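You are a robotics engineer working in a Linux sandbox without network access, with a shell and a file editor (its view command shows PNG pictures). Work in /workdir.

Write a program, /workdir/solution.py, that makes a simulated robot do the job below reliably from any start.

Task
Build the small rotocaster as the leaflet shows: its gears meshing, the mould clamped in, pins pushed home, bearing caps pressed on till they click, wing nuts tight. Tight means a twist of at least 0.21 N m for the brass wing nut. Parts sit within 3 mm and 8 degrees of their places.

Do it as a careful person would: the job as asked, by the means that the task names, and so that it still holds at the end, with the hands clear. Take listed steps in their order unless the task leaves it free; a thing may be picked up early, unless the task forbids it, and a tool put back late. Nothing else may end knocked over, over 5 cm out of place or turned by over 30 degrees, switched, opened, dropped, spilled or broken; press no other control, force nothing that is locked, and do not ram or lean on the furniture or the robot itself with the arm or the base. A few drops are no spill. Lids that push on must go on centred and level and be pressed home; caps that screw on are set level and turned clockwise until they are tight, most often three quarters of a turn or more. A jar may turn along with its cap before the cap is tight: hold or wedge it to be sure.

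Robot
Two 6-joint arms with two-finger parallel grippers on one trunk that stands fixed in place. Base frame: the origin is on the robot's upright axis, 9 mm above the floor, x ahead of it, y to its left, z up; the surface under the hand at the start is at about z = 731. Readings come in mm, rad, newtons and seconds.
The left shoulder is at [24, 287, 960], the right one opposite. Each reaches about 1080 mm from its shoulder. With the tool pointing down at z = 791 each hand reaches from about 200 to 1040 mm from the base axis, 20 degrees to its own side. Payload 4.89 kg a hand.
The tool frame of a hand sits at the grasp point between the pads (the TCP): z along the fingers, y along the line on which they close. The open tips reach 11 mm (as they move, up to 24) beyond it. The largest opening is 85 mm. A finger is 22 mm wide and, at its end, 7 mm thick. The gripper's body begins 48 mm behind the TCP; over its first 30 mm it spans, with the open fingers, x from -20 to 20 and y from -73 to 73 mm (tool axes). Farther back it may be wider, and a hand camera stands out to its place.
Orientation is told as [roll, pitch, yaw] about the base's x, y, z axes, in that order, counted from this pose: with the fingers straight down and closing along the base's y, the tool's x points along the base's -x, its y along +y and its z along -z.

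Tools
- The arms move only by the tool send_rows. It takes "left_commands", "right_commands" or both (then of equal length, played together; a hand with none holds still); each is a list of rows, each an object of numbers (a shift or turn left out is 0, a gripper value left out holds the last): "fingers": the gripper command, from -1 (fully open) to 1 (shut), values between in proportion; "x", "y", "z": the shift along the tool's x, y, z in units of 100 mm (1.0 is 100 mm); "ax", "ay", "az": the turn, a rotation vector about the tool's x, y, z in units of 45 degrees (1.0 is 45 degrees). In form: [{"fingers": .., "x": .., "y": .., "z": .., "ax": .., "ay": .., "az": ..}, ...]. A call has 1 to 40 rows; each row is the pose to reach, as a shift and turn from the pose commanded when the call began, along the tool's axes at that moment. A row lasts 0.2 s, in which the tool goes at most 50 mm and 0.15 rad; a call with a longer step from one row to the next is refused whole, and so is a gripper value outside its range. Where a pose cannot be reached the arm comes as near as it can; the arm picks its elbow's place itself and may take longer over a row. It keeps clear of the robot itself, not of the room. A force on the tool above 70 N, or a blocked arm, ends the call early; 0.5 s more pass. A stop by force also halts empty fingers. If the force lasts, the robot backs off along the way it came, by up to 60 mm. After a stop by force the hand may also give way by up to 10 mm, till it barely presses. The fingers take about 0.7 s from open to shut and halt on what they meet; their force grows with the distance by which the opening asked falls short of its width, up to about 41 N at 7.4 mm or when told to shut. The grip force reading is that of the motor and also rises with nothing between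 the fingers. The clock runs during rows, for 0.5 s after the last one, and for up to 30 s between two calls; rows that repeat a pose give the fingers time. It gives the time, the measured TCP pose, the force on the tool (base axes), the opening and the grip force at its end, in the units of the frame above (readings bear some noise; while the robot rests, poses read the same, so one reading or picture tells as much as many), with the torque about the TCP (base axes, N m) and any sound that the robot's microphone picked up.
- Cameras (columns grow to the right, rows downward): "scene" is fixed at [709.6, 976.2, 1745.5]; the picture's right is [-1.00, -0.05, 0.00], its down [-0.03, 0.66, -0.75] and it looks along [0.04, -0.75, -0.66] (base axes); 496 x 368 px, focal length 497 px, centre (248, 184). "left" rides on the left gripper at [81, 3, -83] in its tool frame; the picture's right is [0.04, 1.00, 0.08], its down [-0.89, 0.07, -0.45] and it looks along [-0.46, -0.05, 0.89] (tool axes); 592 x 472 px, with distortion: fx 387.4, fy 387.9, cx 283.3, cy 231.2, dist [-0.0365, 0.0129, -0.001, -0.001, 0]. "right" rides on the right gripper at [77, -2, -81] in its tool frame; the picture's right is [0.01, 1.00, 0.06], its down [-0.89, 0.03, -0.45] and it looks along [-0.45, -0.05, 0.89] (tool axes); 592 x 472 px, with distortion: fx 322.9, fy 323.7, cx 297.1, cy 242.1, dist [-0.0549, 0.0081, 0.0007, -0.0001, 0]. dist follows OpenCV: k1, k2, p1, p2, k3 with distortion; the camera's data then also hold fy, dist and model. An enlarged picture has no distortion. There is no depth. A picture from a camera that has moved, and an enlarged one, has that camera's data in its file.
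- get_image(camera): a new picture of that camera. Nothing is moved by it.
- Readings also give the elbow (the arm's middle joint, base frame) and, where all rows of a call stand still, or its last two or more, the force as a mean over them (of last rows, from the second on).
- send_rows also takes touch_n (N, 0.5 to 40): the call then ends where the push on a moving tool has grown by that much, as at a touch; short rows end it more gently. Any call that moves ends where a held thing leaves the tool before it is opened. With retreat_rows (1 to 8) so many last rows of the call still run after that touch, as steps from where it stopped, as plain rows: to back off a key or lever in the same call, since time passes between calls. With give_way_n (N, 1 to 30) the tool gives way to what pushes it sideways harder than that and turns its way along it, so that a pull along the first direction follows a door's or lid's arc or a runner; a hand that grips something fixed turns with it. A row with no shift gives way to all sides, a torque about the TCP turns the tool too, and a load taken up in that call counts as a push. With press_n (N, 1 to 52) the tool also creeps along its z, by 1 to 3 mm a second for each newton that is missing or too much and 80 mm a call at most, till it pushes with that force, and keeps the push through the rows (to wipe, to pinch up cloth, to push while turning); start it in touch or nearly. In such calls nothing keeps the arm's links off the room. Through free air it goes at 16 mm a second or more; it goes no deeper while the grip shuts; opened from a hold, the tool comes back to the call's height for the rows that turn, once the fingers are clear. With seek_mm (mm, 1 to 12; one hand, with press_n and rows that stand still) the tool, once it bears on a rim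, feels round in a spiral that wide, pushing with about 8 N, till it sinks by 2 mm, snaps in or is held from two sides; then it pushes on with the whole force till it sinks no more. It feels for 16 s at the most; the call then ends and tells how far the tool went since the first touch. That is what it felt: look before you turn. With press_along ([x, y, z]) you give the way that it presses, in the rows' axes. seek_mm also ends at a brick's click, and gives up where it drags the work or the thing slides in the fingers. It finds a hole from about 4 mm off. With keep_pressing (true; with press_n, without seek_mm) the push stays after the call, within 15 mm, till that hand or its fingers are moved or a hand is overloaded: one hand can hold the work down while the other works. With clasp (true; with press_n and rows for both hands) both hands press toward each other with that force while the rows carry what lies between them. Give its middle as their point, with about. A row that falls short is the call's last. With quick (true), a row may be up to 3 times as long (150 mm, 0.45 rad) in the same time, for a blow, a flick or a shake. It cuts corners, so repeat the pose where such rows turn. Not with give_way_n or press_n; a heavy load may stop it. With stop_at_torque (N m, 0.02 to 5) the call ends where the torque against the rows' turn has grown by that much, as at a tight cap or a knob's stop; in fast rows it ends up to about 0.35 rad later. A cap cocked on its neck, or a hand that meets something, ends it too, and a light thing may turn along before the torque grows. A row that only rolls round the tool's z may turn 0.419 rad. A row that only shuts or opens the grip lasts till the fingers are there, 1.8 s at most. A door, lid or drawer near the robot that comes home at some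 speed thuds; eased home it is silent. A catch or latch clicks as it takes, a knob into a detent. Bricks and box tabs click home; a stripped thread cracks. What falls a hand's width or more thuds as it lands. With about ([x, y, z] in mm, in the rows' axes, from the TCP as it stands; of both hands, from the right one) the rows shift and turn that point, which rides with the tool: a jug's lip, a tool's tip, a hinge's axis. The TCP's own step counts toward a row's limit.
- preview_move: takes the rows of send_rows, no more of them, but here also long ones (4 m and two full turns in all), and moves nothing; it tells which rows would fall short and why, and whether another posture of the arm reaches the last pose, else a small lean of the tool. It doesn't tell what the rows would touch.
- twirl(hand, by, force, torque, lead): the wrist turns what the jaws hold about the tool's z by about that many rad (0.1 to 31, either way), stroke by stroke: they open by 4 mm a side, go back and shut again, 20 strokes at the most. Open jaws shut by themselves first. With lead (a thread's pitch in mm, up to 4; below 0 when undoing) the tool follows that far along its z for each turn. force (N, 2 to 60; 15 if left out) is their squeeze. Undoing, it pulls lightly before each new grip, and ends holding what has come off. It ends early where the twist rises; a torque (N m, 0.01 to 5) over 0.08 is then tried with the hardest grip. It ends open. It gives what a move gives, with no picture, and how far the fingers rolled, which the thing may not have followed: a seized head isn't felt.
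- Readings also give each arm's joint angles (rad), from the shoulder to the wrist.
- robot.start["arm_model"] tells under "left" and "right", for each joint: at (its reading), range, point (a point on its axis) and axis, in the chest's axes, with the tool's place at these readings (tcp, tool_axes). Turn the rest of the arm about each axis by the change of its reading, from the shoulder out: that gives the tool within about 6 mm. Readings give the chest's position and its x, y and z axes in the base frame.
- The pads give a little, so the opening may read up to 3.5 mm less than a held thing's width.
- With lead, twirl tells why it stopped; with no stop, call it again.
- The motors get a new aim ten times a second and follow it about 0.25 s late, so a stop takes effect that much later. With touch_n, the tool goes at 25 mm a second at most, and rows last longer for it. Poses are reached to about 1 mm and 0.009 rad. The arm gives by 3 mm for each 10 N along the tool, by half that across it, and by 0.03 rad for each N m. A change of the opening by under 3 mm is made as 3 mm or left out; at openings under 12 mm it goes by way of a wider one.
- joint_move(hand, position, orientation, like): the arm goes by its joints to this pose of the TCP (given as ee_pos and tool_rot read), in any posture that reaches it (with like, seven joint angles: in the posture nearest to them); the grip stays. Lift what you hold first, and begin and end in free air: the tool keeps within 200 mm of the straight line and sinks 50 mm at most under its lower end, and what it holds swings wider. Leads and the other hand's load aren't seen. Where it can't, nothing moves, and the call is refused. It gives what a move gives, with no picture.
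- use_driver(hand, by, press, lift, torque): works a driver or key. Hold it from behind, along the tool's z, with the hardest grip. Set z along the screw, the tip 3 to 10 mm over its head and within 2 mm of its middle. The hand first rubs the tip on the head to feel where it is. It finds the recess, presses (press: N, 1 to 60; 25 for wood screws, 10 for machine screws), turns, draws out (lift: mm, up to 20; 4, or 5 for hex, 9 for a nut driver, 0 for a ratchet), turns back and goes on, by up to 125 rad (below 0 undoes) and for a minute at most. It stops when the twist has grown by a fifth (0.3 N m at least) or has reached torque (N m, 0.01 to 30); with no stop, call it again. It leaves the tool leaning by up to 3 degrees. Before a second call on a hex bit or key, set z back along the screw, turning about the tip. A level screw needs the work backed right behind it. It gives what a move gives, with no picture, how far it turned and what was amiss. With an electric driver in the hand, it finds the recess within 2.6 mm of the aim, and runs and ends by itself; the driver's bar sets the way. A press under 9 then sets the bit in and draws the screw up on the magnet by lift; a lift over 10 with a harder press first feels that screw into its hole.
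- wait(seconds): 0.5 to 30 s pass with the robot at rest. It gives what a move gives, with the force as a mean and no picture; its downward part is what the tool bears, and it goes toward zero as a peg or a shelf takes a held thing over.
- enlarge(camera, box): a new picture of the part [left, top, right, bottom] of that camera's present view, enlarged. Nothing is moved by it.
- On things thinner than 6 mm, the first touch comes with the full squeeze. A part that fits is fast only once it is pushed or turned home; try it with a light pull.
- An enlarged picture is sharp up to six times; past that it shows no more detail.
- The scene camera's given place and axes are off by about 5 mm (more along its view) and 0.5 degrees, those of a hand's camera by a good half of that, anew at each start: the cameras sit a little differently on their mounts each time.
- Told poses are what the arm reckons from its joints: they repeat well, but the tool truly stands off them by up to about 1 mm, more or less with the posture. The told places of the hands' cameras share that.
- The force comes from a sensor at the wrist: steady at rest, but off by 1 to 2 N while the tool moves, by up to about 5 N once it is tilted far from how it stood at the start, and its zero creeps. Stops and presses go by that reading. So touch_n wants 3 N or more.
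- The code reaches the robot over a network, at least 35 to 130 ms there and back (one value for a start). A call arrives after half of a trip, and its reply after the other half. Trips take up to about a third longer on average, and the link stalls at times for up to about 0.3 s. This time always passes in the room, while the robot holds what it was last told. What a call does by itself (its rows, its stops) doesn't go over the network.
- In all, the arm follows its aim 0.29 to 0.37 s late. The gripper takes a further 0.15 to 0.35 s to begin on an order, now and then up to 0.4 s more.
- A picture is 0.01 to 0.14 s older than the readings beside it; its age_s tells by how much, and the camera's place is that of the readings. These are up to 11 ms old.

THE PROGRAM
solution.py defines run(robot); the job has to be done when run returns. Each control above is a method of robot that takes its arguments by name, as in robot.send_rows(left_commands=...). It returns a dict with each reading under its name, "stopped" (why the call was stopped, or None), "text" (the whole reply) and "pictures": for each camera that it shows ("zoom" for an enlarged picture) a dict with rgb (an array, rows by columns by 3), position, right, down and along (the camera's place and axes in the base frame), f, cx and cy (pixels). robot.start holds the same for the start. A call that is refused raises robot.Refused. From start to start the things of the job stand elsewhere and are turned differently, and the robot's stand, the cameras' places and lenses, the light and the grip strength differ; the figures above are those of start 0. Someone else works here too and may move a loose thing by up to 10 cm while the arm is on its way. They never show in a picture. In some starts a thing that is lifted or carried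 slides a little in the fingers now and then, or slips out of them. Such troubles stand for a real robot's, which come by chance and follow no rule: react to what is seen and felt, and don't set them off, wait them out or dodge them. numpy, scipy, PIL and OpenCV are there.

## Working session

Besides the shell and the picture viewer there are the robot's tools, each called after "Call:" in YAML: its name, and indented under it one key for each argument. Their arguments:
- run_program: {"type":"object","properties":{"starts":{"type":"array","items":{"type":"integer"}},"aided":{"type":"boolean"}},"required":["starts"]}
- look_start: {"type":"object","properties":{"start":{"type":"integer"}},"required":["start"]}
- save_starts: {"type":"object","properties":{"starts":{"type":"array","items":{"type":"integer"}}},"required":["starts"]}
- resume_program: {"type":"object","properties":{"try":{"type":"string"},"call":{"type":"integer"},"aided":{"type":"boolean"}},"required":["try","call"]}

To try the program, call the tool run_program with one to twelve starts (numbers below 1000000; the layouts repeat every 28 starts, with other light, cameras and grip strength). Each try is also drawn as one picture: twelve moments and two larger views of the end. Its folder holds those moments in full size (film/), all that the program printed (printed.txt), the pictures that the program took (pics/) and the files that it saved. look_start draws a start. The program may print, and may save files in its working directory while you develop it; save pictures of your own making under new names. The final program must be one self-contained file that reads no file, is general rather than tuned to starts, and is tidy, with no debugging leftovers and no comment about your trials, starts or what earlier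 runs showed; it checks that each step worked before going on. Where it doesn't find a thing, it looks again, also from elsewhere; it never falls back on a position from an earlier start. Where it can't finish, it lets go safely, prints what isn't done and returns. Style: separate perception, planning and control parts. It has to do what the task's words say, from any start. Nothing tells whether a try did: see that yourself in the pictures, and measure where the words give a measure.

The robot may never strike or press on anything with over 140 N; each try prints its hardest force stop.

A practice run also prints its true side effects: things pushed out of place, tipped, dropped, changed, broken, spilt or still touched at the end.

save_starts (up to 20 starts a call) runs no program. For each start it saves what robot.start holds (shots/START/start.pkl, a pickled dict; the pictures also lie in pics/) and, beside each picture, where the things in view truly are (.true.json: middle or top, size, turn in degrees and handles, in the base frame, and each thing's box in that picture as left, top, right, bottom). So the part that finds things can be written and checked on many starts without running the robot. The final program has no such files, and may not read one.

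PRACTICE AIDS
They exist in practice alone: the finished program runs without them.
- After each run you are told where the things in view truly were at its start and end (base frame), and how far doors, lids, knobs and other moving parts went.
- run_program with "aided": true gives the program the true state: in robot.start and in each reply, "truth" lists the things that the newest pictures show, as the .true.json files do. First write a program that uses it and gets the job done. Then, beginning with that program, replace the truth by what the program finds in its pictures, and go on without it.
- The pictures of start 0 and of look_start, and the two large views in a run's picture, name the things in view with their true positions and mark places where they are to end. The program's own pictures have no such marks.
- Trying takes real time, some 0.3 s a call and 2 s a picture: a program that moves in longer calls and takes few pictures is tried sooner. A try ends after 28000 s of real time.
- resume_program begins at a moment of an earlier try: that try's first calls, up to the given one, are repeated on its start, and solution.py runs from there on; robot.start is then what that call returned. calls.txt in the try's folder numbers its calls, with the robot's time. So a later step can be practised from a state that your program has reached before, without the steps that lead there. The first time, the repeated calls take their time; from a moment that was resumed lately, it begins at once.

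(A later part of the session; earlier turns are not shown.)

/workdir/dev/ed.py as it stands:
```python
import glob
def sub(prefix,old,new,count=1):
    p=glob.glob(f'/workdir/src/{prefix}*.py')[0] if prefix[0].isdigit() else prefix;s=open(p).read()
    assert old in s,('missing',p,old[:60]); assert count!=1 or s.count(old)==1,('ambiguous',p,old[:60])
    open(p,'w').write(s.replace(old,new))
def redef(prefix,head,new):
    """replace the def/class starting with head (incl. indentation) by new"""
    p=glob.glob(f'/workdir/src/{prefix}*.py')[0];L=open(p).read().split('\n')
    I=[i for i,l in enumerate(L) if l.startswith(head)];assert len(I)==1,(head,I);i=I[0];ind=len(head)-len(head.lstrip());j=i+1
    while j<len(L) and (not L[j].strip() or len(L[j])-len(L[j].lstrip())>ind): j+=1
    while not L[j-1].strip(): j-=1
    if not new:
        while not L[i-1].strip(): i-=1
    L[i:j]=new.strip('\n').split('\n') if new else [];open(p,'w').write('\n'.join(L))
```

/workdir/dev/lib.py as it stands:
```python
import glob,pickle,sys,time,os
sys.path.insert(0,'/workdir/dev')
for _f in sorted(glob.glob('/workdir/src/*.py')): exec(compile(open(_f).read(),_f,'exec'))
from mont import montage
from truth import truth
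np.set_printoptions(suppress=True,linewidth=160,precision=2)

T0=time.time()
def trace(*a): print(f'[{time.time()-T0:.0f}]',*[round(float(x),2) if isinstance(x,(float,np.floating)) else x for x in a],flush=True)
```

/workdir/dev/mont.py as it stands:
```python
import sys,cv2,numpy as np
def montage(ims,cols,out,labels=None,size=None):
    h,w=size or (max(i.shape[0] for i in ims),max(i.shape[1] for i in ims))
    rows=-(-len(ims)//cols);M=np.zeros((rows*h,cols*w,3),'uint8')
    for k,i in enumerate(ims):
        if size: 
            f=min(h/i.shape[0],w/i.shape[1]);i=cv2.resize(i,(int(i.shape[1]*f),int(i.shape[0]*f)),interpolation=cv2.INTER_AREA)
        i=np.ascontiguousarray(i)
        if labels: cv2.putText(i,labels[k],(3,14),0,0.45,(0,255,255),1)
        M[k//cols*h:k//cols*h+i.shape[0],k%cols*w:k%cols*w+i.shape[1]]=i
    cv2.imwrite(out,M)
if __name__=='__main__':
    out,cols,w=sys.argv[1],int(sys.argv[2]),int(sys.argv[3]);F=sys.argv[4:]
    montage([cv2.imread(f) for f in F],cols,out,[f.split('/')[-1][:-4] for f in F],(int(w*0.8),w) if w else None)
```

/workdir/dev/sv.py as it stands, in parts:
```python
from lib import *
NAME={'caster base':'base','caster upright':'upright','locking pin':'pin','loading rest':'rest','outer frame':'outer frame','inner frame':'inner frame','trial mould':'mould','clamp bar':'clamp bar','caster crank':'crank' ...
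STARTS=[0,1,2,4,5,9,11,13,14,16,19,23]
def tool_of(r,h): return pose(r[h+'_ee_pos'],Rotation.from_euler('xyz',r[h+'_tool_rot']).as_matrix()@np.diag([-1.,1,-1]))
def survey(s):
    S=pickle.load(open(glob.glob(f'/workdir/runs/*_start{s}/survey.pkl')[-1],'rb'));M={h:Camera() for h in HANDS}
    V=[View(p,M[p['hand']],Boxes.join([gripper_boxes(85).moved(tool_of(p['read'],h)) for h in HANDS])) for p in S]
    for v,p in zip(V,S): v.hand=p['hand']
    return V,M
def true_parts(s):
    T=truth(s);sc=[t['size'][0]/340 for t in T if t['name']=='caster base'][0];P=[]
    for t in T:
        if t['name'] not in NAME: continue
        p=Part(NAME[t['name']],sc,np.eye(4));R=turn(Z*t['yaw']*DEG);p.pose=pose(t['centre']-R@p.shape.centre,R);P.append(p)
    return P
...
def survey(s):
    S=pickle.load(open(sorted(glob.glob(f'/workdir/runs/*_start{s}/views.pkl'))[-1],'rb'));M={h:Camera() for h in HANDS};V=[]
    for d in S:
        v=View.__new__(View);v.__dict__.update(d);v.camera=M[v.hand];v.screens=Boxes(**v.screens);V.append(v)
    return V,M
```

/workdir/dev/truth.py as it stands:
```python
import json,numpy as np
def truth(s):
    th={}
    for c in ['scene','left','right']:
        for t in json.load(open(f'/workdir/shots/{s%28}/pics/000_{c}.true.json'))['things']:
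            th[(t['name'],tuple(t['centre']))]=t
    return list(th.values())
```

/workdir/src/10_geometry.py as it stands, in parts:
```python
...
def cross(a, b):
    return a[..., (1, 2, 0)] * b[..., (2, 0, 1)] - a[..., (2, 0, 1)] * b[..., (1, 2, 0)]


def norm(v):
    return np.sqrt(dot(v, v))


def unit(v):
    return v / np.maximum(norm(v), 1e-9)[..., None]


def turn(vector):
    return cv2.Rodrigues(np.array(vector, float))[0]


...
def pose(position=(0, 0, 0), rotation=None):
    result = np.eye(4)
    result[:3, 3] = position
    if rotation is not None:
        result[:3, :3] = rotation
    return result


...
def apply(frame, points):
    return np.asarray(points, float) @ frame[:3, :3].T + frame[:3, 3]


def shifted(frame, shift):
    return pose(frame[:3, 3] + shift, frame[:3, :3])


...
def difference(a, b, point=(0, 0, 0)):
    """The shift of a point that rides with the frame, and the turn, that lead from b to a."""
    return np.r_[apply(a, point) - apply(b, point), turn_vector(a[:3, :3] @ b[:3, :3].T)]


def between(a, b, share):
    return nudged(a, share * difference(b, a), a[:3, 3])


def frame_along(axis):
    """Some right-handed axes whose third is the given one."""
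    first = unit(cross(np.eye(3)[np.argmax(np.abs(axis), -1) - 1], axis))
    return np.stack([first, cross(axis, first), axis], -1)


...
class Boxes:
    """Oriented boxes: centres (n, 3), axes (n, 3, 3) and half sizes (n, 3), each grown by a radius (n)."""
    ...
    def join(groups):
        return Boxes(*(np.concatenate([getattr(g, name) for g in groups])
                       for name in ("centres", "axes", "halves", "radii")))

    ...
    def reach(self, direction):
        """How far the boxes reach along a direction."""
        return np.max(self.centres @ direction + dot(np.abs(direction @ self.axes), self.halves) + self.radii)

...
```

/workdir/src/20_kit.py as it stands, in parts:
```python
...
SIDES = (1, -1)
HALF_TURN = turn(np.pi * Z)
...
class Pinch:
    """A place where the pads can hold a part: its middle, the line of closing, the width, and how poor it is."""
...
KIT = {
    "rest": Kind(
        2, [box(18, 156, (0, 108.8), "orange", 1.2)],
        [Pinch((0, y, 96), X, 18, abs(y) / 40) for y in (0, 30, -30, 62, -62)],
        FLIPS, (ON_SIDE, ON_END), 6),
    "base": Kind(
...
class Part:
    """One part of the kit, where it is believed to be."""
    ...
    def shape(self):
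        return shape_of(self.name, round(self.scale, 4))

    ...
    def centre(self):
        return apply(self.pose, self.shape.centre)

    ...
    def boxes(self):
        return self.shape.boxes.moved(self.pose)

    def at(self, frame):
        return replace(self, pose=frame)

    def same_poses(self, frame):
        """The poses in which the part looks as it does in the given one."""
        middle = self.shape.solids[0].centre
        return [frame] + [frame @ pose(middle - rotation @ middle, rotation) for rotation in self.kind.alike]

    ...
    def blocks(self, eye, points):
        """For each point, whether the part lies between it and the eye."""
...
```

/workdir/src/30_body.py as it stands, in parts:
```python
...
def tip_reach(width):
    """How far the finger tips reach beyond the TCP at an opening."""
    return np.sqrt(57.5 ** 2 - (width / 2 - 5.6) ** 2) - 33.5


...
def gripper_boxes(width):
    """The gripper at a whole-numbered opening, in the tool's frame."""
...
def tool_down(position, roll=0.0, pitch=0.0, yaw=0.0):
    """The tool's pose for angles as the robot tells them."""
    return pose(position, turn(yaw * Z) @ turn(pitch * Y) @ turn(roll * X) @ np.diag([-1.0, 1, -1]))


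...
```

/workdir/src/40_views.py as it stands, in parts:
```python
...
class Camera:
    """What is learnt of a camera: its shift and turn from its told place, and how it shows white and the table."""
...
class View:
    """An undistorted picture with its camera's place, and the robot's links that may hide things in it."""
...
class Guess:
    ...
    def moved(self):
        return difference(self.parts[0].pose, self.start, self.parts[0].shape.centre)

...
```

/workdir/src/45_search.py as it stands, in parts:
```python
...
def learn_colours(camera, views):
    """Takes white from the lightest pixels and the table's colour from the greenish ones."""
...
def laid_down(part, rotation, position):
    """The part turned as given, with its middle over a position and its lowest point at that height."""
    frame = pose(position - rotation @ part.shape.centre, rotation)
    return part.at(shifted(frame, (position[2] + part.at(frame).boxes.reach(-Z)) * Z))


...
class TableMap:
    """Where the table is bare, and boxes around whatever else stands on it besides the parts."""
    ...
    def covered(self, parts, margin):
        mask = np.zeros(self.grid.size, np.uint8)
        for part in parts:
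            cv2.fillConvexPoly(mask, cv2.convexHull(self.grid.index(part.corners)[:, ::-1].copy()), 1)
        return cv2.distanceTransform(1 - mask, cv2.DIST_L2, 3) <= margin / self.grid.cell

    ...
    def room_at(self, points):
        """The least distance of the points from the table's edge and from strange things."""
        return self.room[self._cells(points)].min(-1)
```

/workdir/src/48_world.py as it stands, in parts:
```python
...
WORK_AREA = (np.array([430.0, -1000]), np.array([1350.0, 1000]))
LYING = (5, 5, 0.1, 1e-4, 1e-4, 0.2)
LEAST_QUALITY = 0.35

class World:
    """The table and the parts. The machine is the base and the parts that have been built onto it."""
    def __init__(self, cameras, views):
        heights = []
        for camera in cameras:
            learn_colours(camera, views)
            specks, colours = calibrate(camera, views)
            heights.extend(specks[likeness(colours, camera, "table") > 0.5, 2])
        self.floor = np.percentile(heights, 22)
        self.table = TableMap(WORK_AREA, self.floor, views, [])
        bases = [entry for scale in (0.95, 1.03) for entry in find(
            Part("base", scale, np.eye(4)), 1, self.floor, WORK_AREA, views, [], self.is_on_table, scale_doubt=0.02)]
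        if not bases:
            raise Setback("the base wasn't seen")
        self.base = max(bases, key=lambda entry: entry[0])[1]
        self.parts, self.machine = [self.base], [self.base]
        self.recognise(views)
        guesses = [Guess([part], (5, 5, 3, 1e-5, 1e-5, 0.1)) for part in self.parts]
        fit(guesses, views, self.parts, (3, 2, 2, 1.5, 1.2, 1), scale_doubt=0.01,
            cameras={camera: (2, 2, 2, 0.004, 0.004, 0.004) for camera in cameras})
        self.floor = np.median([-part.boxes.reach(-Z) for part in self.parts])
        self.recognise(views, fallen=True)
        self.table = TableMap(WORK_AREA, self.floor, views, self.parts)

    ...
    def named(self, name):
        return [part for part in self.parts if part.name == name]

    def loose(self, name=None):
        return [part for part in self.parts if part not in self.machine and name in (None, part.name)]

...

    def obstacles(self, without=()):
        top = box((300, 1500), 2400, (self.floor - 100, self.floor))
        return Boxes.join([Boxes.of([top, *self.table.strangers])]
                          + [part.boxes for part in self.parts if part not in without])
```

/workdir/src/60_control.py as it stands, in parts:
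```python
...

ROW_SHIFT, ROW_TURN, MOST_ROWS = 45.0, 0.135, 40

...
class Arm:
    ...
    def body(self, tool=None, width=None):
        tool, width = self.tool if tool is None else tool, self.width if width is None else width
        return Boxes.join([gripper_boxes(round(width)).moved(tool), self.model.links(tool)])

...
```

```bash
cd /workdir && cat >> src/20_kit.py <<'EOF'


@dataclass(eq=False)
class Seat:
    """Where a part goes on its host, along which of its own axes it goes in, and over what depth it is guided."""
    name: str
    host: str
    position: tuple
    depth: float
    way: np.ndarray = field(default_factory=lambda: -Z)
    rotation: np.ndarray = field(default_factory=lambda: np.eye(3))

    def frame(self, host):
        return host.pose @ pose(np.multiply(self.position, host.scale), self.rotation)

    def direction(self, host):
        return self.frame(host)[:3, :3] @ self.way


# The leaflet's steps, in its order.
SEATS = [
    *(Seat("upright", "base", (145 * s, 0, 20), 34) for s in SIDES),
    Seat("pin", "base", (166, 0, 41), 40, -X), Seat("pin", "base", (-166, 0, 41), 40, -X, HALF_TURN),
    *(Seat("rest", "base", (50 * s, 0, 8), 12) for s in SIDES),
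    Seat("outer frame", "base", (0, 0, 118), 16),
    *(Seat("long cap", "upright", (0, 0, 116), 10) for s in SIDES),
    Seat("inner frame", "outer frame", (0, 0, 0), 21),
    *(Seat("short cap", "outer frame", (0, -72 * s, 24), 10) for s in SIDES),
    Seat("mould", "inner frame", (0, 0, 4), 8),
    Seat("clamp bar", "inner frame", (0, 0, 50), 21.4),
    *(Seat("wing nut", "inner frame", (0, -47 * s, 62), 9.4) for s in SIDES),
    Seat("crank", "outer frame", (158, 0, 12), 18, -X),
]
EOF
cat > src/50_planning.py <<'EOF'
# ======================================================================================================================
# Planning: ways for the arms, and places to look from
# ======================================================================================================================

ROW_SHIFT, ROW_TURN = 45.0, 0.135
MARGIN = 18.0


def glide(model, start, goal):
    """Poses, one to a row, along which the tool's place, its pointing and the last joint all change evenly."""
    ends = np.array([np.r_[tool[:3, 3], tool[:3, 2], model.roll(tool)] for tool in (start, goal)])
    count = int(norm(goal[:3, 3] - start[:3, 3]) / ROW_SHIFT) + 1
    while True:
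        poses = [model.tool(state[:3], unit(state[3:6]), state[6]) for state in np.linspace(*ends, count + 1)]
        widest = max(norm(difference(a, b)[3:]) for a, b in itertools.pairwise(poses))
        if widest < ROW_TURN or count > 150:
            return poses[1:]
        count = int(count * widest / ROW_TURN) + 1


def within_reach(model, tool):
    """The pose, drawn in toward the arm's root as far as it takes to reach it."""
    pointing, roll, inward = tool[:3, 2], model.roll(tool), unit((model.root - tool[:3, 3]) * (1, 1, 0))
    for _ in range(20):
        if model.slack(tool) < 8:
            tool = model.tool(tool[:3, 3] + 12 * inward, pointing, roll)
    return tool


def backed_off(tool, distance):
    return tool @ pose(-distance * Z)


def strain(model, tools):
    """How awkward poses are for an arm: by their lean, the stretch and the roll; endless where out of reach."""
    lean = np.arccos(np.clip(-tools[..., 2, 2], -1, 1))
    return (lean / 0.7) ** 2 + np.maximum(0, 50 - model.slack(tools)) / 45 + (model.roll(tools) / 4.5) ** 2 + np.where(
        model.slack(tools) < 0, np.inf, 0)


class Surroundings:
    """What one arm has to keep clear of."""

    def __init__(self, world, arm, without=(), with_other=True):
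        self.arm = arm
        self.boxes = world.obstacles([arm.held, *without])
        if with_other:
            other = arm.other.body()
            self.boxes = Boxes.join([self.boxes, replace(other, radii=other.radii + 20)])

    def gap(self, tool, width=None):
        """The room about the arm and its load at a pose; below zero also where the pose is out of reach."""
        arm = self.arm
        if arm.model.slack(tool) < -2 or tool[0, 3] < 330:
            return -np.inf
        load = [arm.held.at(tool @ arm.hold).boxes] if arm.held else []
        return Boxes.join([arm.body(tool, width), *load]).gap(self.boxes, MARGIN)

    def route(self, goal, width=None):
        """Poses, one to a row, that lead the arm to the goal, or None."""
        model, start = self.arm.model, self.arm.aim
        ends = [(tool[:3, 3], self.gap(tool, width)) for tool in (start, goal)]
        if ends[1][1] < 0.5:
            return None

        def is_clear(tool):
            needed = min(MARGIN, *(max(gap, -3) - 1 + 0.12 * max(0, norm(tool[:3, 3] - end) - 40) for end, gap in ends))
            return self.gap(tool, width) >= needed

        for stops in self._detours(start, goal):
            poses = [tool for a, b in itertools.pairwise([start, *stops, goal]) for tool in glide(model, a, b)]
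            if all(map(is_clear, poses)) and all(is_clear(between(a, b, share)) for share in (1 / 3, 2 / 3)
                                                 for a, b in itertools.pairwise([start, *poses])):
                return poses
        return None

    def _detours(self, start, goal):
        model, level = self.arm.model, max(start[2, 3], goal[2, 3])
        yield []
        for rise, back in itertools.product((0, 50, 110, 180, 260), (0, 70)):
            outs = [backed_off(tool, back) for tool in (start, goal)]
            ups = [within_reach(model, shifted(tool, max(0, level + rise - tool[2, 3]) * Z)) for tool in outs]
            yield [outs[0], *ups, outs[1]] if back else ups
        dice = np.random.default_rng(0)
        for _ in range(60):
            rise = dice.uniform(30, 250)
            yield [within_reach(model, shifted(tool, np.r_[dice.normal(0, spread, 2), level + rise - tool[2, 3]]))
                   for tool, spread in ((start, 15), (start, 100), (goal, 100), (goal, 15))]


def parking_pose(arm, floor):
    return tool_down((470, 560 * arm.model.side, floor + 330))


def viewing_poses(world, arm, parts, focus, distance=260.0, apart_from=None):
    """Yields poses from which the arm's camera sees the parts about a point, the best first.

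    A view from across the line of another eye is preferred. With no parts it is the table's view that counts.
    """
    bearings = [(a * DEG, e * DEG) for a in range(0, 360, 20) for e in (18, 33, 50, 70)]
    outward = np.array([(np.cos(a) * np.cos(e), np.sin(a) * np.cos(e), np.sin(e)) for a, e in bearings])
    spins = np.array([turn(k * np.pi / 6 * Z) @ turn(0.25 * Y) for k in range(12)])
    tools = np.tile(np.eye(4), (len(outward), 2, len(spins), 1, 1))
    tools[..., :3, :3] = frame_along(-outward)[:, None, None] @ spins
    distances = np.array([distance, distance + 110])[:, None]
    tools[..., :3, 3] = focus + distances[..., None] * outward[:, None, None] - tools[..., :3, :3] @ arm.mount[:3, 3]
    effort = (np.maximum(norm(tools[..., :3, 3] - arm.aim[:3, 3]) / ROW_SHIFT, norm(tools[..., :3, 2] - arm.aim[:3, 2])
                         / ROW_TURN + np.abs(arm.model.roll(tools) - arm.model.roll(arm.aim)) / ROW_TURN) / 45
              + (distances - distance) / 600 + np.where(arm.model.slack(tools) < 10, np.inf, 0))
    useful = np.isfinite(effort).any((1, 2))
    tools, effort, outward = tools[useful], effort[useful], outward[useful]
    screens = [arm.other.body(), *world.parts]
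    spots = np.array([(x, y, 8) for x in range(-80, 81, 40) for y in range(-80, 81, 40)])
    patches = [] if parts else [(np.r_[focus[:2], world.floor] + spots, np.tile(Z, (len(spots), 1)))]
    for part in parts:
        points, normals = apply(part.pose, part.shape.faces[0]), part.shape.faces[1] @ part.pose[:3, :3].T
        near = np.nonzero(norm(points - focus) < norm(points - focus).min() + 70)[0]
        near = near[::len(near) // 70 + 1]
        patches.append((points[near] + 0.5 * normals[near], normals[near]))
    for points, normals in patches:
        shown = np.array([np.maximum(normals @ way, 0)[~np.any(
            [screen.blocks(focus + distance * way, points) for screen in screens], 0)].sum() for way in outward]) + 0.1
        effort -= np.log(shown)[:, None, None] / np.sqrt(len(patches))
    if apart_from is not None:
        effort -= 1.5 * np.log(norm(cross(outward, unit(apart_from - focus))) + 0.01)[:, None, None]
    surroundings = Surroundings(world, arm)
    for k in np.argsort(effort, axis=None)[:np.isfinite(effort).sum()]:
        if surroundings.gap(tools.reshape(-1, 4, 4)[k]) >= MARGIN:
            yield tools.reshape(-1, 4, 4)[k]
EOF
cat > src/55_grasps.py <<'EOF'
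# ======================================================================================================================
# Planning: grasps, places to set parts down, and the machine's site
# ======================================================================================================================

APPROACH = 55.0


@dataclass
class Grasps:
    """Ways to hold a part: the tool's poses in its frame, the widths held and how poor each is.

    With a skew, the hand comes turned about the upright, and the closing fingers turn the part into line.
    """
    frames: np.ndarray
    widths: np.ndarray
    costs: np.ndarray
    points: np.ndarray
    skews: np.ndarray

    def __getitem__(self, index):
        return Grasps(self.frames[index], self.widths[index], self.costs[index], self.points[index], self.skews[index])

    def tools(self, frame, skewed=False):
        tools = frame @ self.frames
        if skewed:
            pivots, spins = apply(frame, self.points), Rotation.from_rotvec(self.skews[..., None] * Z).as_matrix()
            tools[..., :3, 3] -= pivots
            tools[..., :3, :] = spins @ tools[..., :3, :]
            tools[..., :3, 3] += pivots
        return tools


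@lru_cache(maxsize=None)
def all_grasps(name, scale, skews=(0.0,)):
    pinches = {}
    for pinch, same in itertools.product(KIT[name].pinches, Part(name, scale, np.eye(4)).same_poses(np.eye(4))):
        point, axis = apply(same, np.multiply(pinch.point, scale)), same[:3, :3] @ pinch.axis
        pinches[tuple(np.r_[point, np.abs(axis)].round(1))] = Pinch(point, axis, pinch.width * scale, pinch.cost)
    rows = []
    for pinch, side, angle in itertools.product(pinches.values(), SIDES, range(0, 360, 10)):
        closing = side * pinch.axis
        pointing = turn(angle * DEG * closing) @ frame_along(closing)[:, 0]
        axes = np.stack([cross(closing, pointing), closing, pointing], 1)
        for depth, skew in itertools.product((11, 8, 6, 4, 2, 0, -2.5), skews):
            rows.append((pose(pinch.point + (depth - tip_reach(pinch.width)) * pointing, axes), pinch.width,
                         pinch.cost + (11 - depth) / 6 + 12 * abs(skew), pinch.point, skew))
    return Grasps(*map(np.array, zip(*rows)))


@dataclass
class Station:
    """A grasp at work in one place: the part's pose, the tool's, the opening for coming and going, and its cost."""
    frame: np.ndarray
    tool: np.ndarray
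    opening: float
    cost: float


@dataclass
class Transfer:
    """How an arm takes a part and where it puts it."""
    arm: object
    grasp: Grasps
    pick: Station
    put: Station

    @property
    def cost(self):
        return self.grasp.costs + self.pick.cost + self.put.cost


class Place:
    """A pose at which an arm is to take or leave a part, which leaves or comes by the lead."""

    def __init__(self, world, arm, part, frame, lead, is_pick=False, room=2.5, weight=1.0):
        self.arm, self.part, self.lead, self.is_pick, self.room, self.weight = arm, part, lead, is_pick, room, weight
        self.frame, self.world = frame, world

    @cached_property
    def obstacles(self):
        return self.world.obstacles([self.part], with_table=False)

    def costs(self, grasps):
        """What each grasp costs here, by the arm's reach and the table alone."""
        model, tools = self.arm.model, grasps.tools(self.frame, self.is_pick)
        led = tools.copy()
        led[:, :3, 3] += self.lead
        lowest = np.zeros(len(tools))
        for width in np.unique(grasps.widths):
            corners = gripper_boxes(round(width)).corners.reshape(-1, 3)
            lowest[grasps.widths == width] = (tools[grasps.widths == width, 2, :3] @ corners.T).min(1)
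        sound = ((lowest + tools[:, 2, 3] > self.world.floor + 1.3) & (model.slack(led) > 0)
                 & (model.slack(backed_off(tools, APPROACH)) > 0))
        return np.where(sound, self.weight * strain(model, tools), np.inf)

    def station(self, grasp, cost):
        """The grasp at work here, or None where there is no room for it."""
        tool, own = grasp.tools(self.frame, self.is_pick), self.part.at(self.frame).boxes
        if gripper_boxes(round(grasp.widths + 3)).moved(grasp.frames).gap(self.part.shape.boxes, 2) < 0.5:
            return None
        skew = abs(grasp.skews) * self.is_pick
        for spare in (18, 11, 6):
            opening = grasp.widths / np.cos(skew) + 22 * np.tan(skew) + spare
            if opening > WIDEST or gripper_boxes(round(opening)).moved(tool).gap(own, 3) < 2:
                continue
            if all(self.arm.body(at, opening).gap(self.obstacles, 5) > self.room for at in (
                    tool, backed_off(tool, APPROACH / 2), backed_off(tool, APPROACH), shifted(tool, self.lead))):
                return Station(self.frame, tool, opening, cost)
        return None

    def best(self, grasps, most):
        """The cheapest grasps that have room here, one for each way of pointing, with their stations."""
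        costs, chosen = self.costs(grasps), {}
        for k in np.argsort(costs + grasps.costs)[:min(np.isfinite(costs).sum(), 1500)]:
            key = tuple(np.r_[grasps.frames[k, :3, 1:3].ravel(), grasps.skews[k]].round(2))
            if len(chosen) < most and key not in chosen and (station := self.station(grasps[k], costs[k])):
                chosen[key] = k, station
        return grasps[[k for k, _ in chosen.values()]], [station for _, station in chosen.values()]


def pick_place(world, arm, part):
    return Place(world, arm, part, part.pose, 30 * Z, is_pick=True)


def seat_places(world, arm, part, seat):
    host = world.host(seat)
    lead = -seat.direction(host) * (seat.depth + 20)
    weight = 60 if seat.name == "wing nut" else 1.5
    return [Place(world, arm, part, frame, lead, room=1.2, weight=weight) for frame in part.same_poses(seat.frame(host))]


def cheapest_transfer(pairs, grasps, limit=np.inf, tries=700):
    """The cheapest transfer among pairs of places to pick from and to put at, or None."""
    costs = np.array([(pick.costs(grasps), put.costs(grasps)) for pick, put in pairs])
    totals = costs.sum(1) + grasps.costs
    for index in np.argsort(totals, axis=None)[:min((totals < limit).sum(), tries)]:
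        pair, k = np.unravel_index(index, totals.shape)
        pick = pairs[pair][0].station(grasps[k], costs[pair, 0, k])
        put = pick and pairs[pair][1].station(grasps[k], costs[pair, 1, k])
        if put:
            return Transfer(pairs[pair][0].arm, grasps[k], pick, put)
    return None


def transfer_to_seat(world, arms, part, seat, limit=np.inf):
    pairs = [(pick_place(world, arm, part), put) for arm in arms for put in seat_places(world, arm, part, seat)]
    return cheapest_transfer(pairs, all_grasps(part.name, round(part.scale, 4)), limit)


def free_spots(world, part, kept_free, toward):
    """Yields poses at which the part can stand upright and well apart from all else, those near a point first."""
    others = world.obstacles([part], with_table=False)
    places = np.array([(x, y, world.floor) for x in range(560, 1000, 30) for y in range(-840, 841, 30)])
    crowded = world.table.covered([other for other in world.parts if other is not part], 30)
    places = places[~crowded[tuple(world.table.grid.index(places).T)] & (world.table.room_at(places[:, None]) > 40)]
    for position in sorted(places, key=lambda place: norm(place[:2] - toward[:2])):
        spots = [laid_down(part, turn(yaw * DEG * Z), position) for yaw in range(0, 360, 30)]
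        spots = [spot.pose for spot in spots if world.table.room_at(spot.corners) > 25
                 and spot.boxes.gap(kept_free) > 10 and spot.boxes.gap(others) > 28]
        if spots:
            yield spots


def transfer_aside(world, arms, part, kept_free, seat=None):
    """A transfer to a free spot on the table: one from which the part can go to the seat, or else a handy one."""
    scale = round(part.scale, 4)
    plain, skewed = all_grasps(part.name, scale), all_grasps(part.name, scale, (0.0, -0.25, 0.25, -0.5, 0.5))
    picks = [(arm, *pick_place(world, arm, part).best(plain, 60)) for arm in arms]
    if not any(stations for _, _, stations in picks):
        picks = [(arm, *pick_place(world, arm, part).best(skewed, 60)) for arm in arms]
    sequels = [(arm, *place.best(plain, 20)) for arm in arms for place in (
        seat_places(world, arm, part, seat) if seat else [Place(
            world, arm, part, laid_down(part, np.eye(3), np.r_[600, 0, world.floor + 260]).pose, Z)])]
    picks, sequels = ([entry for entry in entries if entry[2]] for entries in (picks, sequels))

    def cheapest(entries, spots):
        options = []
        for (arm, grasps, stations), spot in itertools.product(entries, spots):
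            place = Place(world, arm, part, spot, 30 * Z, room=4)
            options += [(cost + grasps.costs[k] + stations[k].cost, place, grasps, k, stations[k], cost)
                        for k, cost in enumerate(place.costs(grasps)) if cost < np.inf]
        for _, place, grasps, k, station, cost in sorted(options, key=lambda option: option[0])[:6]:
            if there := place.station(grasps[k], cost):
                return Transfer(place.arm, grasps[k], station, there)
        return None

    best, least = None, np.inf
    toward = np.r_[700, 0] if seat else np.r_[min(part.centre[0], 750), part.centre[1]]
    for count, spots in enumerate(free_spots(world, part, kept_free, toward) if picks and sequels else []):
        for spot in spots:
            first = cheapest(picks, [spot])
            second = first and first.cost < least and cheapest(sequels, [spot])
            if second and first.cost + second.cost + count / 20 < least:
                best, least = first, first.cost + second.cost + count / 20
        if least < 6 + count / 3:
            break
    return best


def working_room(base, with_ends=True):
    """The room that the machine and the hands at work on it take up."""
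    solids = [box(350, 200, (0, 250)), box(350, 250, (90, 250))]
    if with_ends:
        solids += [box(440, 90, (27, 70)), box(520, 60, (27, 70)), box(540, 110, (70, 110)), box(590, 190, (110, 250))]
    return Boxes.of([replace(s, centre=s.centre * base.scale, half=s.half * base.scale) for s in solids]).moved(base.pose)


def swept_room(base, site):
    return Boxes.join([working_room(base.at(between(base.pose, site, share)), False) for share in np.linspace(0, 1, 5)])


def choose_site(world, arms):
    """A pose for the base, with the crank's end to the left, that both arms work at with ease and that is soon cleared."""
    options = []
    for x, y, yaw in itertools.product(range(660, 841, 20), range(-200, 201, 25), range(70, 111, 5)):
        site = pose((x, y, world.floor), turn(yaw * DEG * Z))
        studs, ends = (np.array([tool_down(point) for point in apply(site, world.scale * np.array(points))])
                       for points in ([(0, 47, 230), (0, -47, 230)], [(200, 0, 150), (-200, 0, 150)]))
        slack = min(np.max([arm.model.slack(studs) for arm in arms], 0).min(),
                    *(arm.model.slack(end) for arm, end in zip(arms, ends)))
        if slack > 25 and world.table.room_at(world.base.at(site).corners) > 20:
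            options.append((max(0, 80 - slack) / 25 + ((y + 40) / 90) ** 2 + ((yaw - 90) / 20) ** 2, site))
    best, least = None, np.inf
    for cost, site in sorted(options, key=lambda option: option[0]):
        if cost < least:
            taken = Boxes.join([swept_room(world.base, site), working_room(world.base.at(site))])
            cost += sum(0.5 + part.shape.radius / 55 for part in world.loose() if part.boxes.gap(taken, 10) < 8)
            if cost < least:
                best, least = site, cost
    return best
EOF
cd dev && python - <<'EOF'
from ed import *
sub('60','ROW_SHIFT, ROW_TURN, MOST_ROWS = 45.0, 0.135, 40','MOST_ROWS = 40')
redef('48','    def obstacles(','''
    def host(self, seat):
        """The part of the machine that bears the seat; of two alike, the one that was built on in the same turn."""
        hosts = [part for part in self.machine if part.name == seat.host]
        return hosts[[other for other in SEATS if other.name == seat.name].index(seat) % len(hosts)]

    def obstacles(self, without=(), with_table=True):
        level = self.floor if with_table else self.floor - 100
        return Boxes.join([Boxes.of([box((300, 1500), 2400, (level - 100, level)), *self.table.strangers])]
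                          + [part.boxes for part in self.parts if part not in without])
''')
sub('48','''        self.parts, self.machine = [self.base], [self.base]
''','''        self.base.pose = max(self.base.same_poses(self.base.pose), key=lambda frame: frame[1, 0])
        self.parts, self.machine = [self.base], [self.base]
''')
sub('48','LYING = (5, 5, 0.1, 1e-4, 1e-4, 0.2)\n','')
sub('55','''    weight = 60 if seat.name == "wing nut" else 1.5
    return [Place(world, arm, part, frame, lead, room=1.2, weight=weight) for frame in part.same_poses(seat.frame(host))]''','''    lean = 0.05 if seat.name == "wing nut" else 1.0
    return [Place(world, arm, part, frame, lead, room=1.2, lean=lean) for frame in part.same_poses(seat.frame(host))]''')
sub('55','''room=2.5, weight=1.0):
        self.arm, self.part, self.lead, self.is_pick, self.room, self.weight = arm, part, lead, is_pick, room, weight
        self.frame, self.world = frame, world''','''room=2.5, lean=np.pi / 2):
        self.world, self.arm, self.part, self.frame, self.lead = world, arm, part, frame, lead
        self.is_pick, self.room, self.lean = is_pick, room, lean''')
sub('55','''                 & (model.slack(backed_off(tools, APPROACH)) > 0))
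        return np.where(sound, self.weight * strain(model, tools), np.inf)''','''                 & (model.slack(backed_off(tools, APPROACH)) > 0) & (-tools[:, 2, 2] > np.cos(self.lean) - 1e-3))
        return np.where(sound, strain(model, tools), np.inf)''')
EOF
cat > plan1.py <<'EOF'
# offline dry run of the planner on the true layouts
import lib
from sv import *
cv2.setNumThreads(1)
class R: pass
def world_of(s):
    w=World.__new__(World);w.parts=true_parts(s)
    if os.path.exists(f'../tmp/world{s}.pkl'): w=pickle.load(open(f'../tmp/world{s}.pkl','rb'))[0]
    else:
        S=glob.glob(f'/workdir/runs/008_start{s}/survey.pkl')
        if not S: return None
        O=pickle.load(open('../tmp/col.pkl','rb'))[s];w.parts=[Part(n,w.parts[0].scale,p) for n,_,p in O[1]];w.floor=np.median([-p.boxes.reach(-Z) for p in w.parts])
        for p in w.parts: p.pose=laid_down(p,turn(np.arctan2(p.pose[1,0],p.pose[0,0])*Z),np.r_[p.centre[:2],w.floor]).pose
        M={h:Camera(O[2][h]) for h in HANDS};V=[View(p,M[p['hand']],Boxes.join([gripper_boxes(85).moved(tool_of(p['read'],h)) for h in HANDS])) for p in pickle.load(open(S[0],'rb'))]
        for c in M.values(): learn_colours(c,V)
        w.table=TableMap(WORK_AREA,w.floor,V,w.parts);w.base=w.named('base')[0]
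    w.machine=[w.base];w.base.pose=max(w.base.same_poses(w.base.pose),key=lambda f:f[1,0]);return w
def d(t): return f'{t.arm.hand[0]}{t.cost:.1f}/{np.arccos(-t.pick.tool[2,2]*.99999)/DEG:.0f}'+('s' if t.grasp.skews else '')
for s in map(int,sys.argv[1:]):
    w=world_of(s)
    if not w: continue
    t0=time.time();r=R();r.start=pickle.load(open(f'../shots/{s}/start.pkl','rb'));arms=Rig(r).arms
    site=choose_site(w,arms);txt=f'{s} site {site[:2,3]} '
    free=Boxes.join([swept_room(w.base,site),working_room(w.base.at(site))])
    def clear(room,free):
        global txt
        for p in sorted(w.loose(),key=lambda p:p.shape.radius):
            if p.boxes.gap(room)<3:
                t=transfer_aside(w,arms,p,free);txt+=f'[{p.name[:5]} {d(t) if t else "FAIL"}]'
                if t: p.pose=t.put.frame
    clear(swept_room(w.base,site),free)
    t=cheapest_transfer([(Place(w,a,w.base,w.base.pose,Z),Place(w,a,w.base,site,Z)) for a in arms],all_grasps('base',round(w.scale,4)));txt+=f' drag {d(t) if t else "FAIL"} '
    w.base.pose=site;free=working_room(w.base);clear(free,free)
    for seat in SEATS:
        for k in range(3):
            L=w.loose(seat.name)
            if not L: break
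            T=[(t.cost,t,p) for p in L if (t:=transfer_to_seat(w,arms,p,seat,7))]
            if T:
                _,t,p=min(T,key=lambda e:e[0]);txt+=f' {seat.name[:2]}:{d(t)}' if t.cost>3.5 else ' '+t.arm.hand[0];p.pose=seat.frame(w.host(seat));w.machine.append(p);break
            t=transfer_aside(w,arms,L[0],free,seat);txt+=f' <{seat.name} {d(t) if t else "FAIL"}>'
            if t: L[0].pose=t.put.frame
            else: p=L[0];p.pose=seat.frame(w.host(seat));w.machine.append(p);break
    print(txt,round(time.time()-t0),flush=True)
EOF
export OMP_NUM_THREADS=1 OPENBLAS_NUM_THREADS=1; python plan1.py 0 1 2 3 4 5 6 9 11 12 & python plan1.py 13 14 16 19 20 22 23 25 27; wait
```

```text
0 site [760. -25.] [short FAIL][short FAIL][long  FAIL][pin FAIL][outer FAIL] drag r0.0/0 [short FAIL][short FAIL][long  FAIL][pin FAIL][outer FAIL] r r l <pin FAIL> r <rest r9.0/30s> r l l <long cap FAIL> r <short cap FAIL> <short cap FAIL> r r r l l 34
13 site [740. -75.] [short FAIL][short FAIL][long  FAIL][long  FAIL][clamp FAIL] drag r0.0/0 [short FAIL][short FAIL][long  FAIL][long  FAIL][clamp FAIL] r r r <pin l2.4/20> r r r l <long cap FAIL> <long cap FAIL> r <short cap FAIL> <short cap FAIL> r r l 44
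14 site [780.  75.] [wing  FAIL][long  FAIL][pin FAIL][uprig r0.2/0][outer l1.0/10] drag l0.0/0 [wing  FAIL][long  FAIL][pin FAIL] r r l <pin FAIL> r <rest r5.8/30s> r l l <long cap FAIL> r l r r l l <wing nut FAIL> l 17
1 site [740. -50.] [short FAIL][long  FAIL][clamp FAIL][inner l1.0/0] drag r0.0/0 [short FAIL][long  FAIL][clamp FAIL] r r <pin FAIL> r r r l l <long cap FAIL> l l <short cap FAIL> r <clamp bar FAIL> l 45
16 site [760.  75.] [long  FAIL][long  FAIL][pin FAIL][uprig r0.0/0][outer FAIL] drag r0.3/10 [long  FAIL][long  FAIL][pin FAIL][outer FAIL] r r <pin FAIL> <pin FAIL> r r l <long cap FAIL> <long cap FAIL> r l r r l l <wing nut l2.1/10> l l 27
19 site [760. -25.] [short FAIL][clamp FAIL][rest r0.1/0][inner FAIL] drag l0.0/0 [clamp FAIL][inner l2.7/10] r r l <pin l2.8/20> r r r l l r l l l <mould r7.4/40s> l <clamp bar FAIL> <crank l6.0/10s> l 16
20 site [780. 100.] [wing  FAIL][long  FAIL][pin FAIL][outer l2.0/10] drag r0.1/10 [wing  FAIL][long  FAIL][pin FAIL] r r l <pin FAIL> r r l l <long cap FAIL> r l l r l <wing nut r1.6/0> l <wing nut FAIL> l 16
22 site [800. -75.] [long  FAIL][uprig r0.0/0] drag l0.0/0 [long  FAIL] r r l <pin FAIL> r r l l <long cap FAIL> r r l r r <wing nut l1.6/0> r <wing nut l2.9/20> r <crank FAIL> 12
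2 site [740.  50.] [wing  FAIL][wing  FAIL][short FAIL][long  FAIL][pin FAIL][pin FAIL][clamp FAIL] drag l0.0/0 [wing  FAIL][wing  FAIL][short FAIL][long  FAIL][pin FAIL][pin FAIL][clamp FAIL][uprig r0.1/10] r r <pin FAIL> <pin FAIL> r <rest r8.6/30s> r l l <long cap FAIL> r l <short cap FAIL> r <clamp bar FAIL> <wing nut FAIL> <wing nut FAIL> l 65
23 site [740. 150.] [long  FAIL][pin FAIL][clamp FAIL][inner FAIL] drag l0.1/10 [long  FAIL][pin FAIL][clamp FAIL][inner l1.8/0] r up:r4.3/40 l <pin FAIL> r re:l3.5/30 l l <long cap FAIL> l l l r <clamp bar FAIL> l 16
3 site [800. 100.] [short FAIL][long  FAIL][long  FAIL][outer FAIL] drag r0.0/0 [short FAIL][long  FAIL][long  FAIL][outer FAIL] r r l <pin FAIL> r r l <long cap r6.1/20s> l <long cap FAIL> r l <short cap FAIL> r l l r l 31
25 site [720. -25.] [wing  FAIL][short FAIL][long  FAIL][outer FAIL] drag r0.0/0 [short FAIL][long  FAIL][outer FAIL] r r l r r r l l <long cap FAIL> r l <short cap FAIL> r r <wing nut l3.7/10> l <wing nut r6.1/10s> l l 32
4 site [760. -75.] [long  FAIL][long  FAIL][pin FAIL][outer FAIL] drag r0.0/0 [long  FAIL][long  FAIL][pin FAIL][outer FAIL] r r l <pin FAIL> r r l <long cap FAIL> <long cap FAIL> r r l r r l 23
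5 site [760. 100.] [clamp FAIL][outer FAIL] drag l0.1/10 [clamp FAIL][outer FAIL] r r l <pin FAIL> r r l l l r r <short cap FAIL> r <clamp bar FAIL> l 22
27 site [760.  75.] [wing  FAIL][short FAIL][short FAIL][long  FAIL][pin FAIL] drag l0.0/0 [wing  FAIL][short FAIL][short FAIL][long  FAIL][pin FAIL][rest r0.2/0] r r l <pin FAIL> r r l r <long cap FAIL> l <short cap FAIL> <short cap l1.3/0> l r <clamp bar FAIL> l <wing nut FAIL> l 55
6 site [760. 100.] [wing  FAIL][wing  FAIL][short FAIL][pin FAIL][outer FAIL] drag l0.0/0 [wing  FAIL][short FAIL][pin FAIL][outer FAIL] r r l <pin FAIL> r <rest r5.2/30s> r l l r r l <short cap FAIL> r l l <wing nut FAIL> l 29
9 site [740.  75.] [short FAIL][long  FAIL][pin FAIL][clamp FAIL][uprig r0.6/20][inner r2.9/0] drag l0.0/0 [long  FAIL][pin FAIL][clamp FAIL] r r <pin FAIL> pi:r3.7/30 r r l l <long cap FAIL> r l l r <clamp bar FAIL> l 21
11 site [700.   0.] [short FAIL][long  FAIL][long  FAIL][pin FAIL][clamp FAIL][uprig r0.1/10][uprig r0.1/10][inner l1.7/10] drag l0.0/0 [long  FAIL][long  FAIL][pin FAIL][clamp FAIL] r r l <pin FAIL> r <rest r5.3/30s> r l <long cap FAIL> <long cap FAIL> l l r r <clamp bar FAIL> l l l 34
12 site [780.  50.] [long  FAIL][long  FAIL][pin FAIL][outer l0.0/0] drag r0.0/0 [long  FAIL][long  FAIL][pin FAIL] r r l <pin FAIL> r r l <long cap FAIL> <long cap FAIL> r l r r l l r l 21
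```

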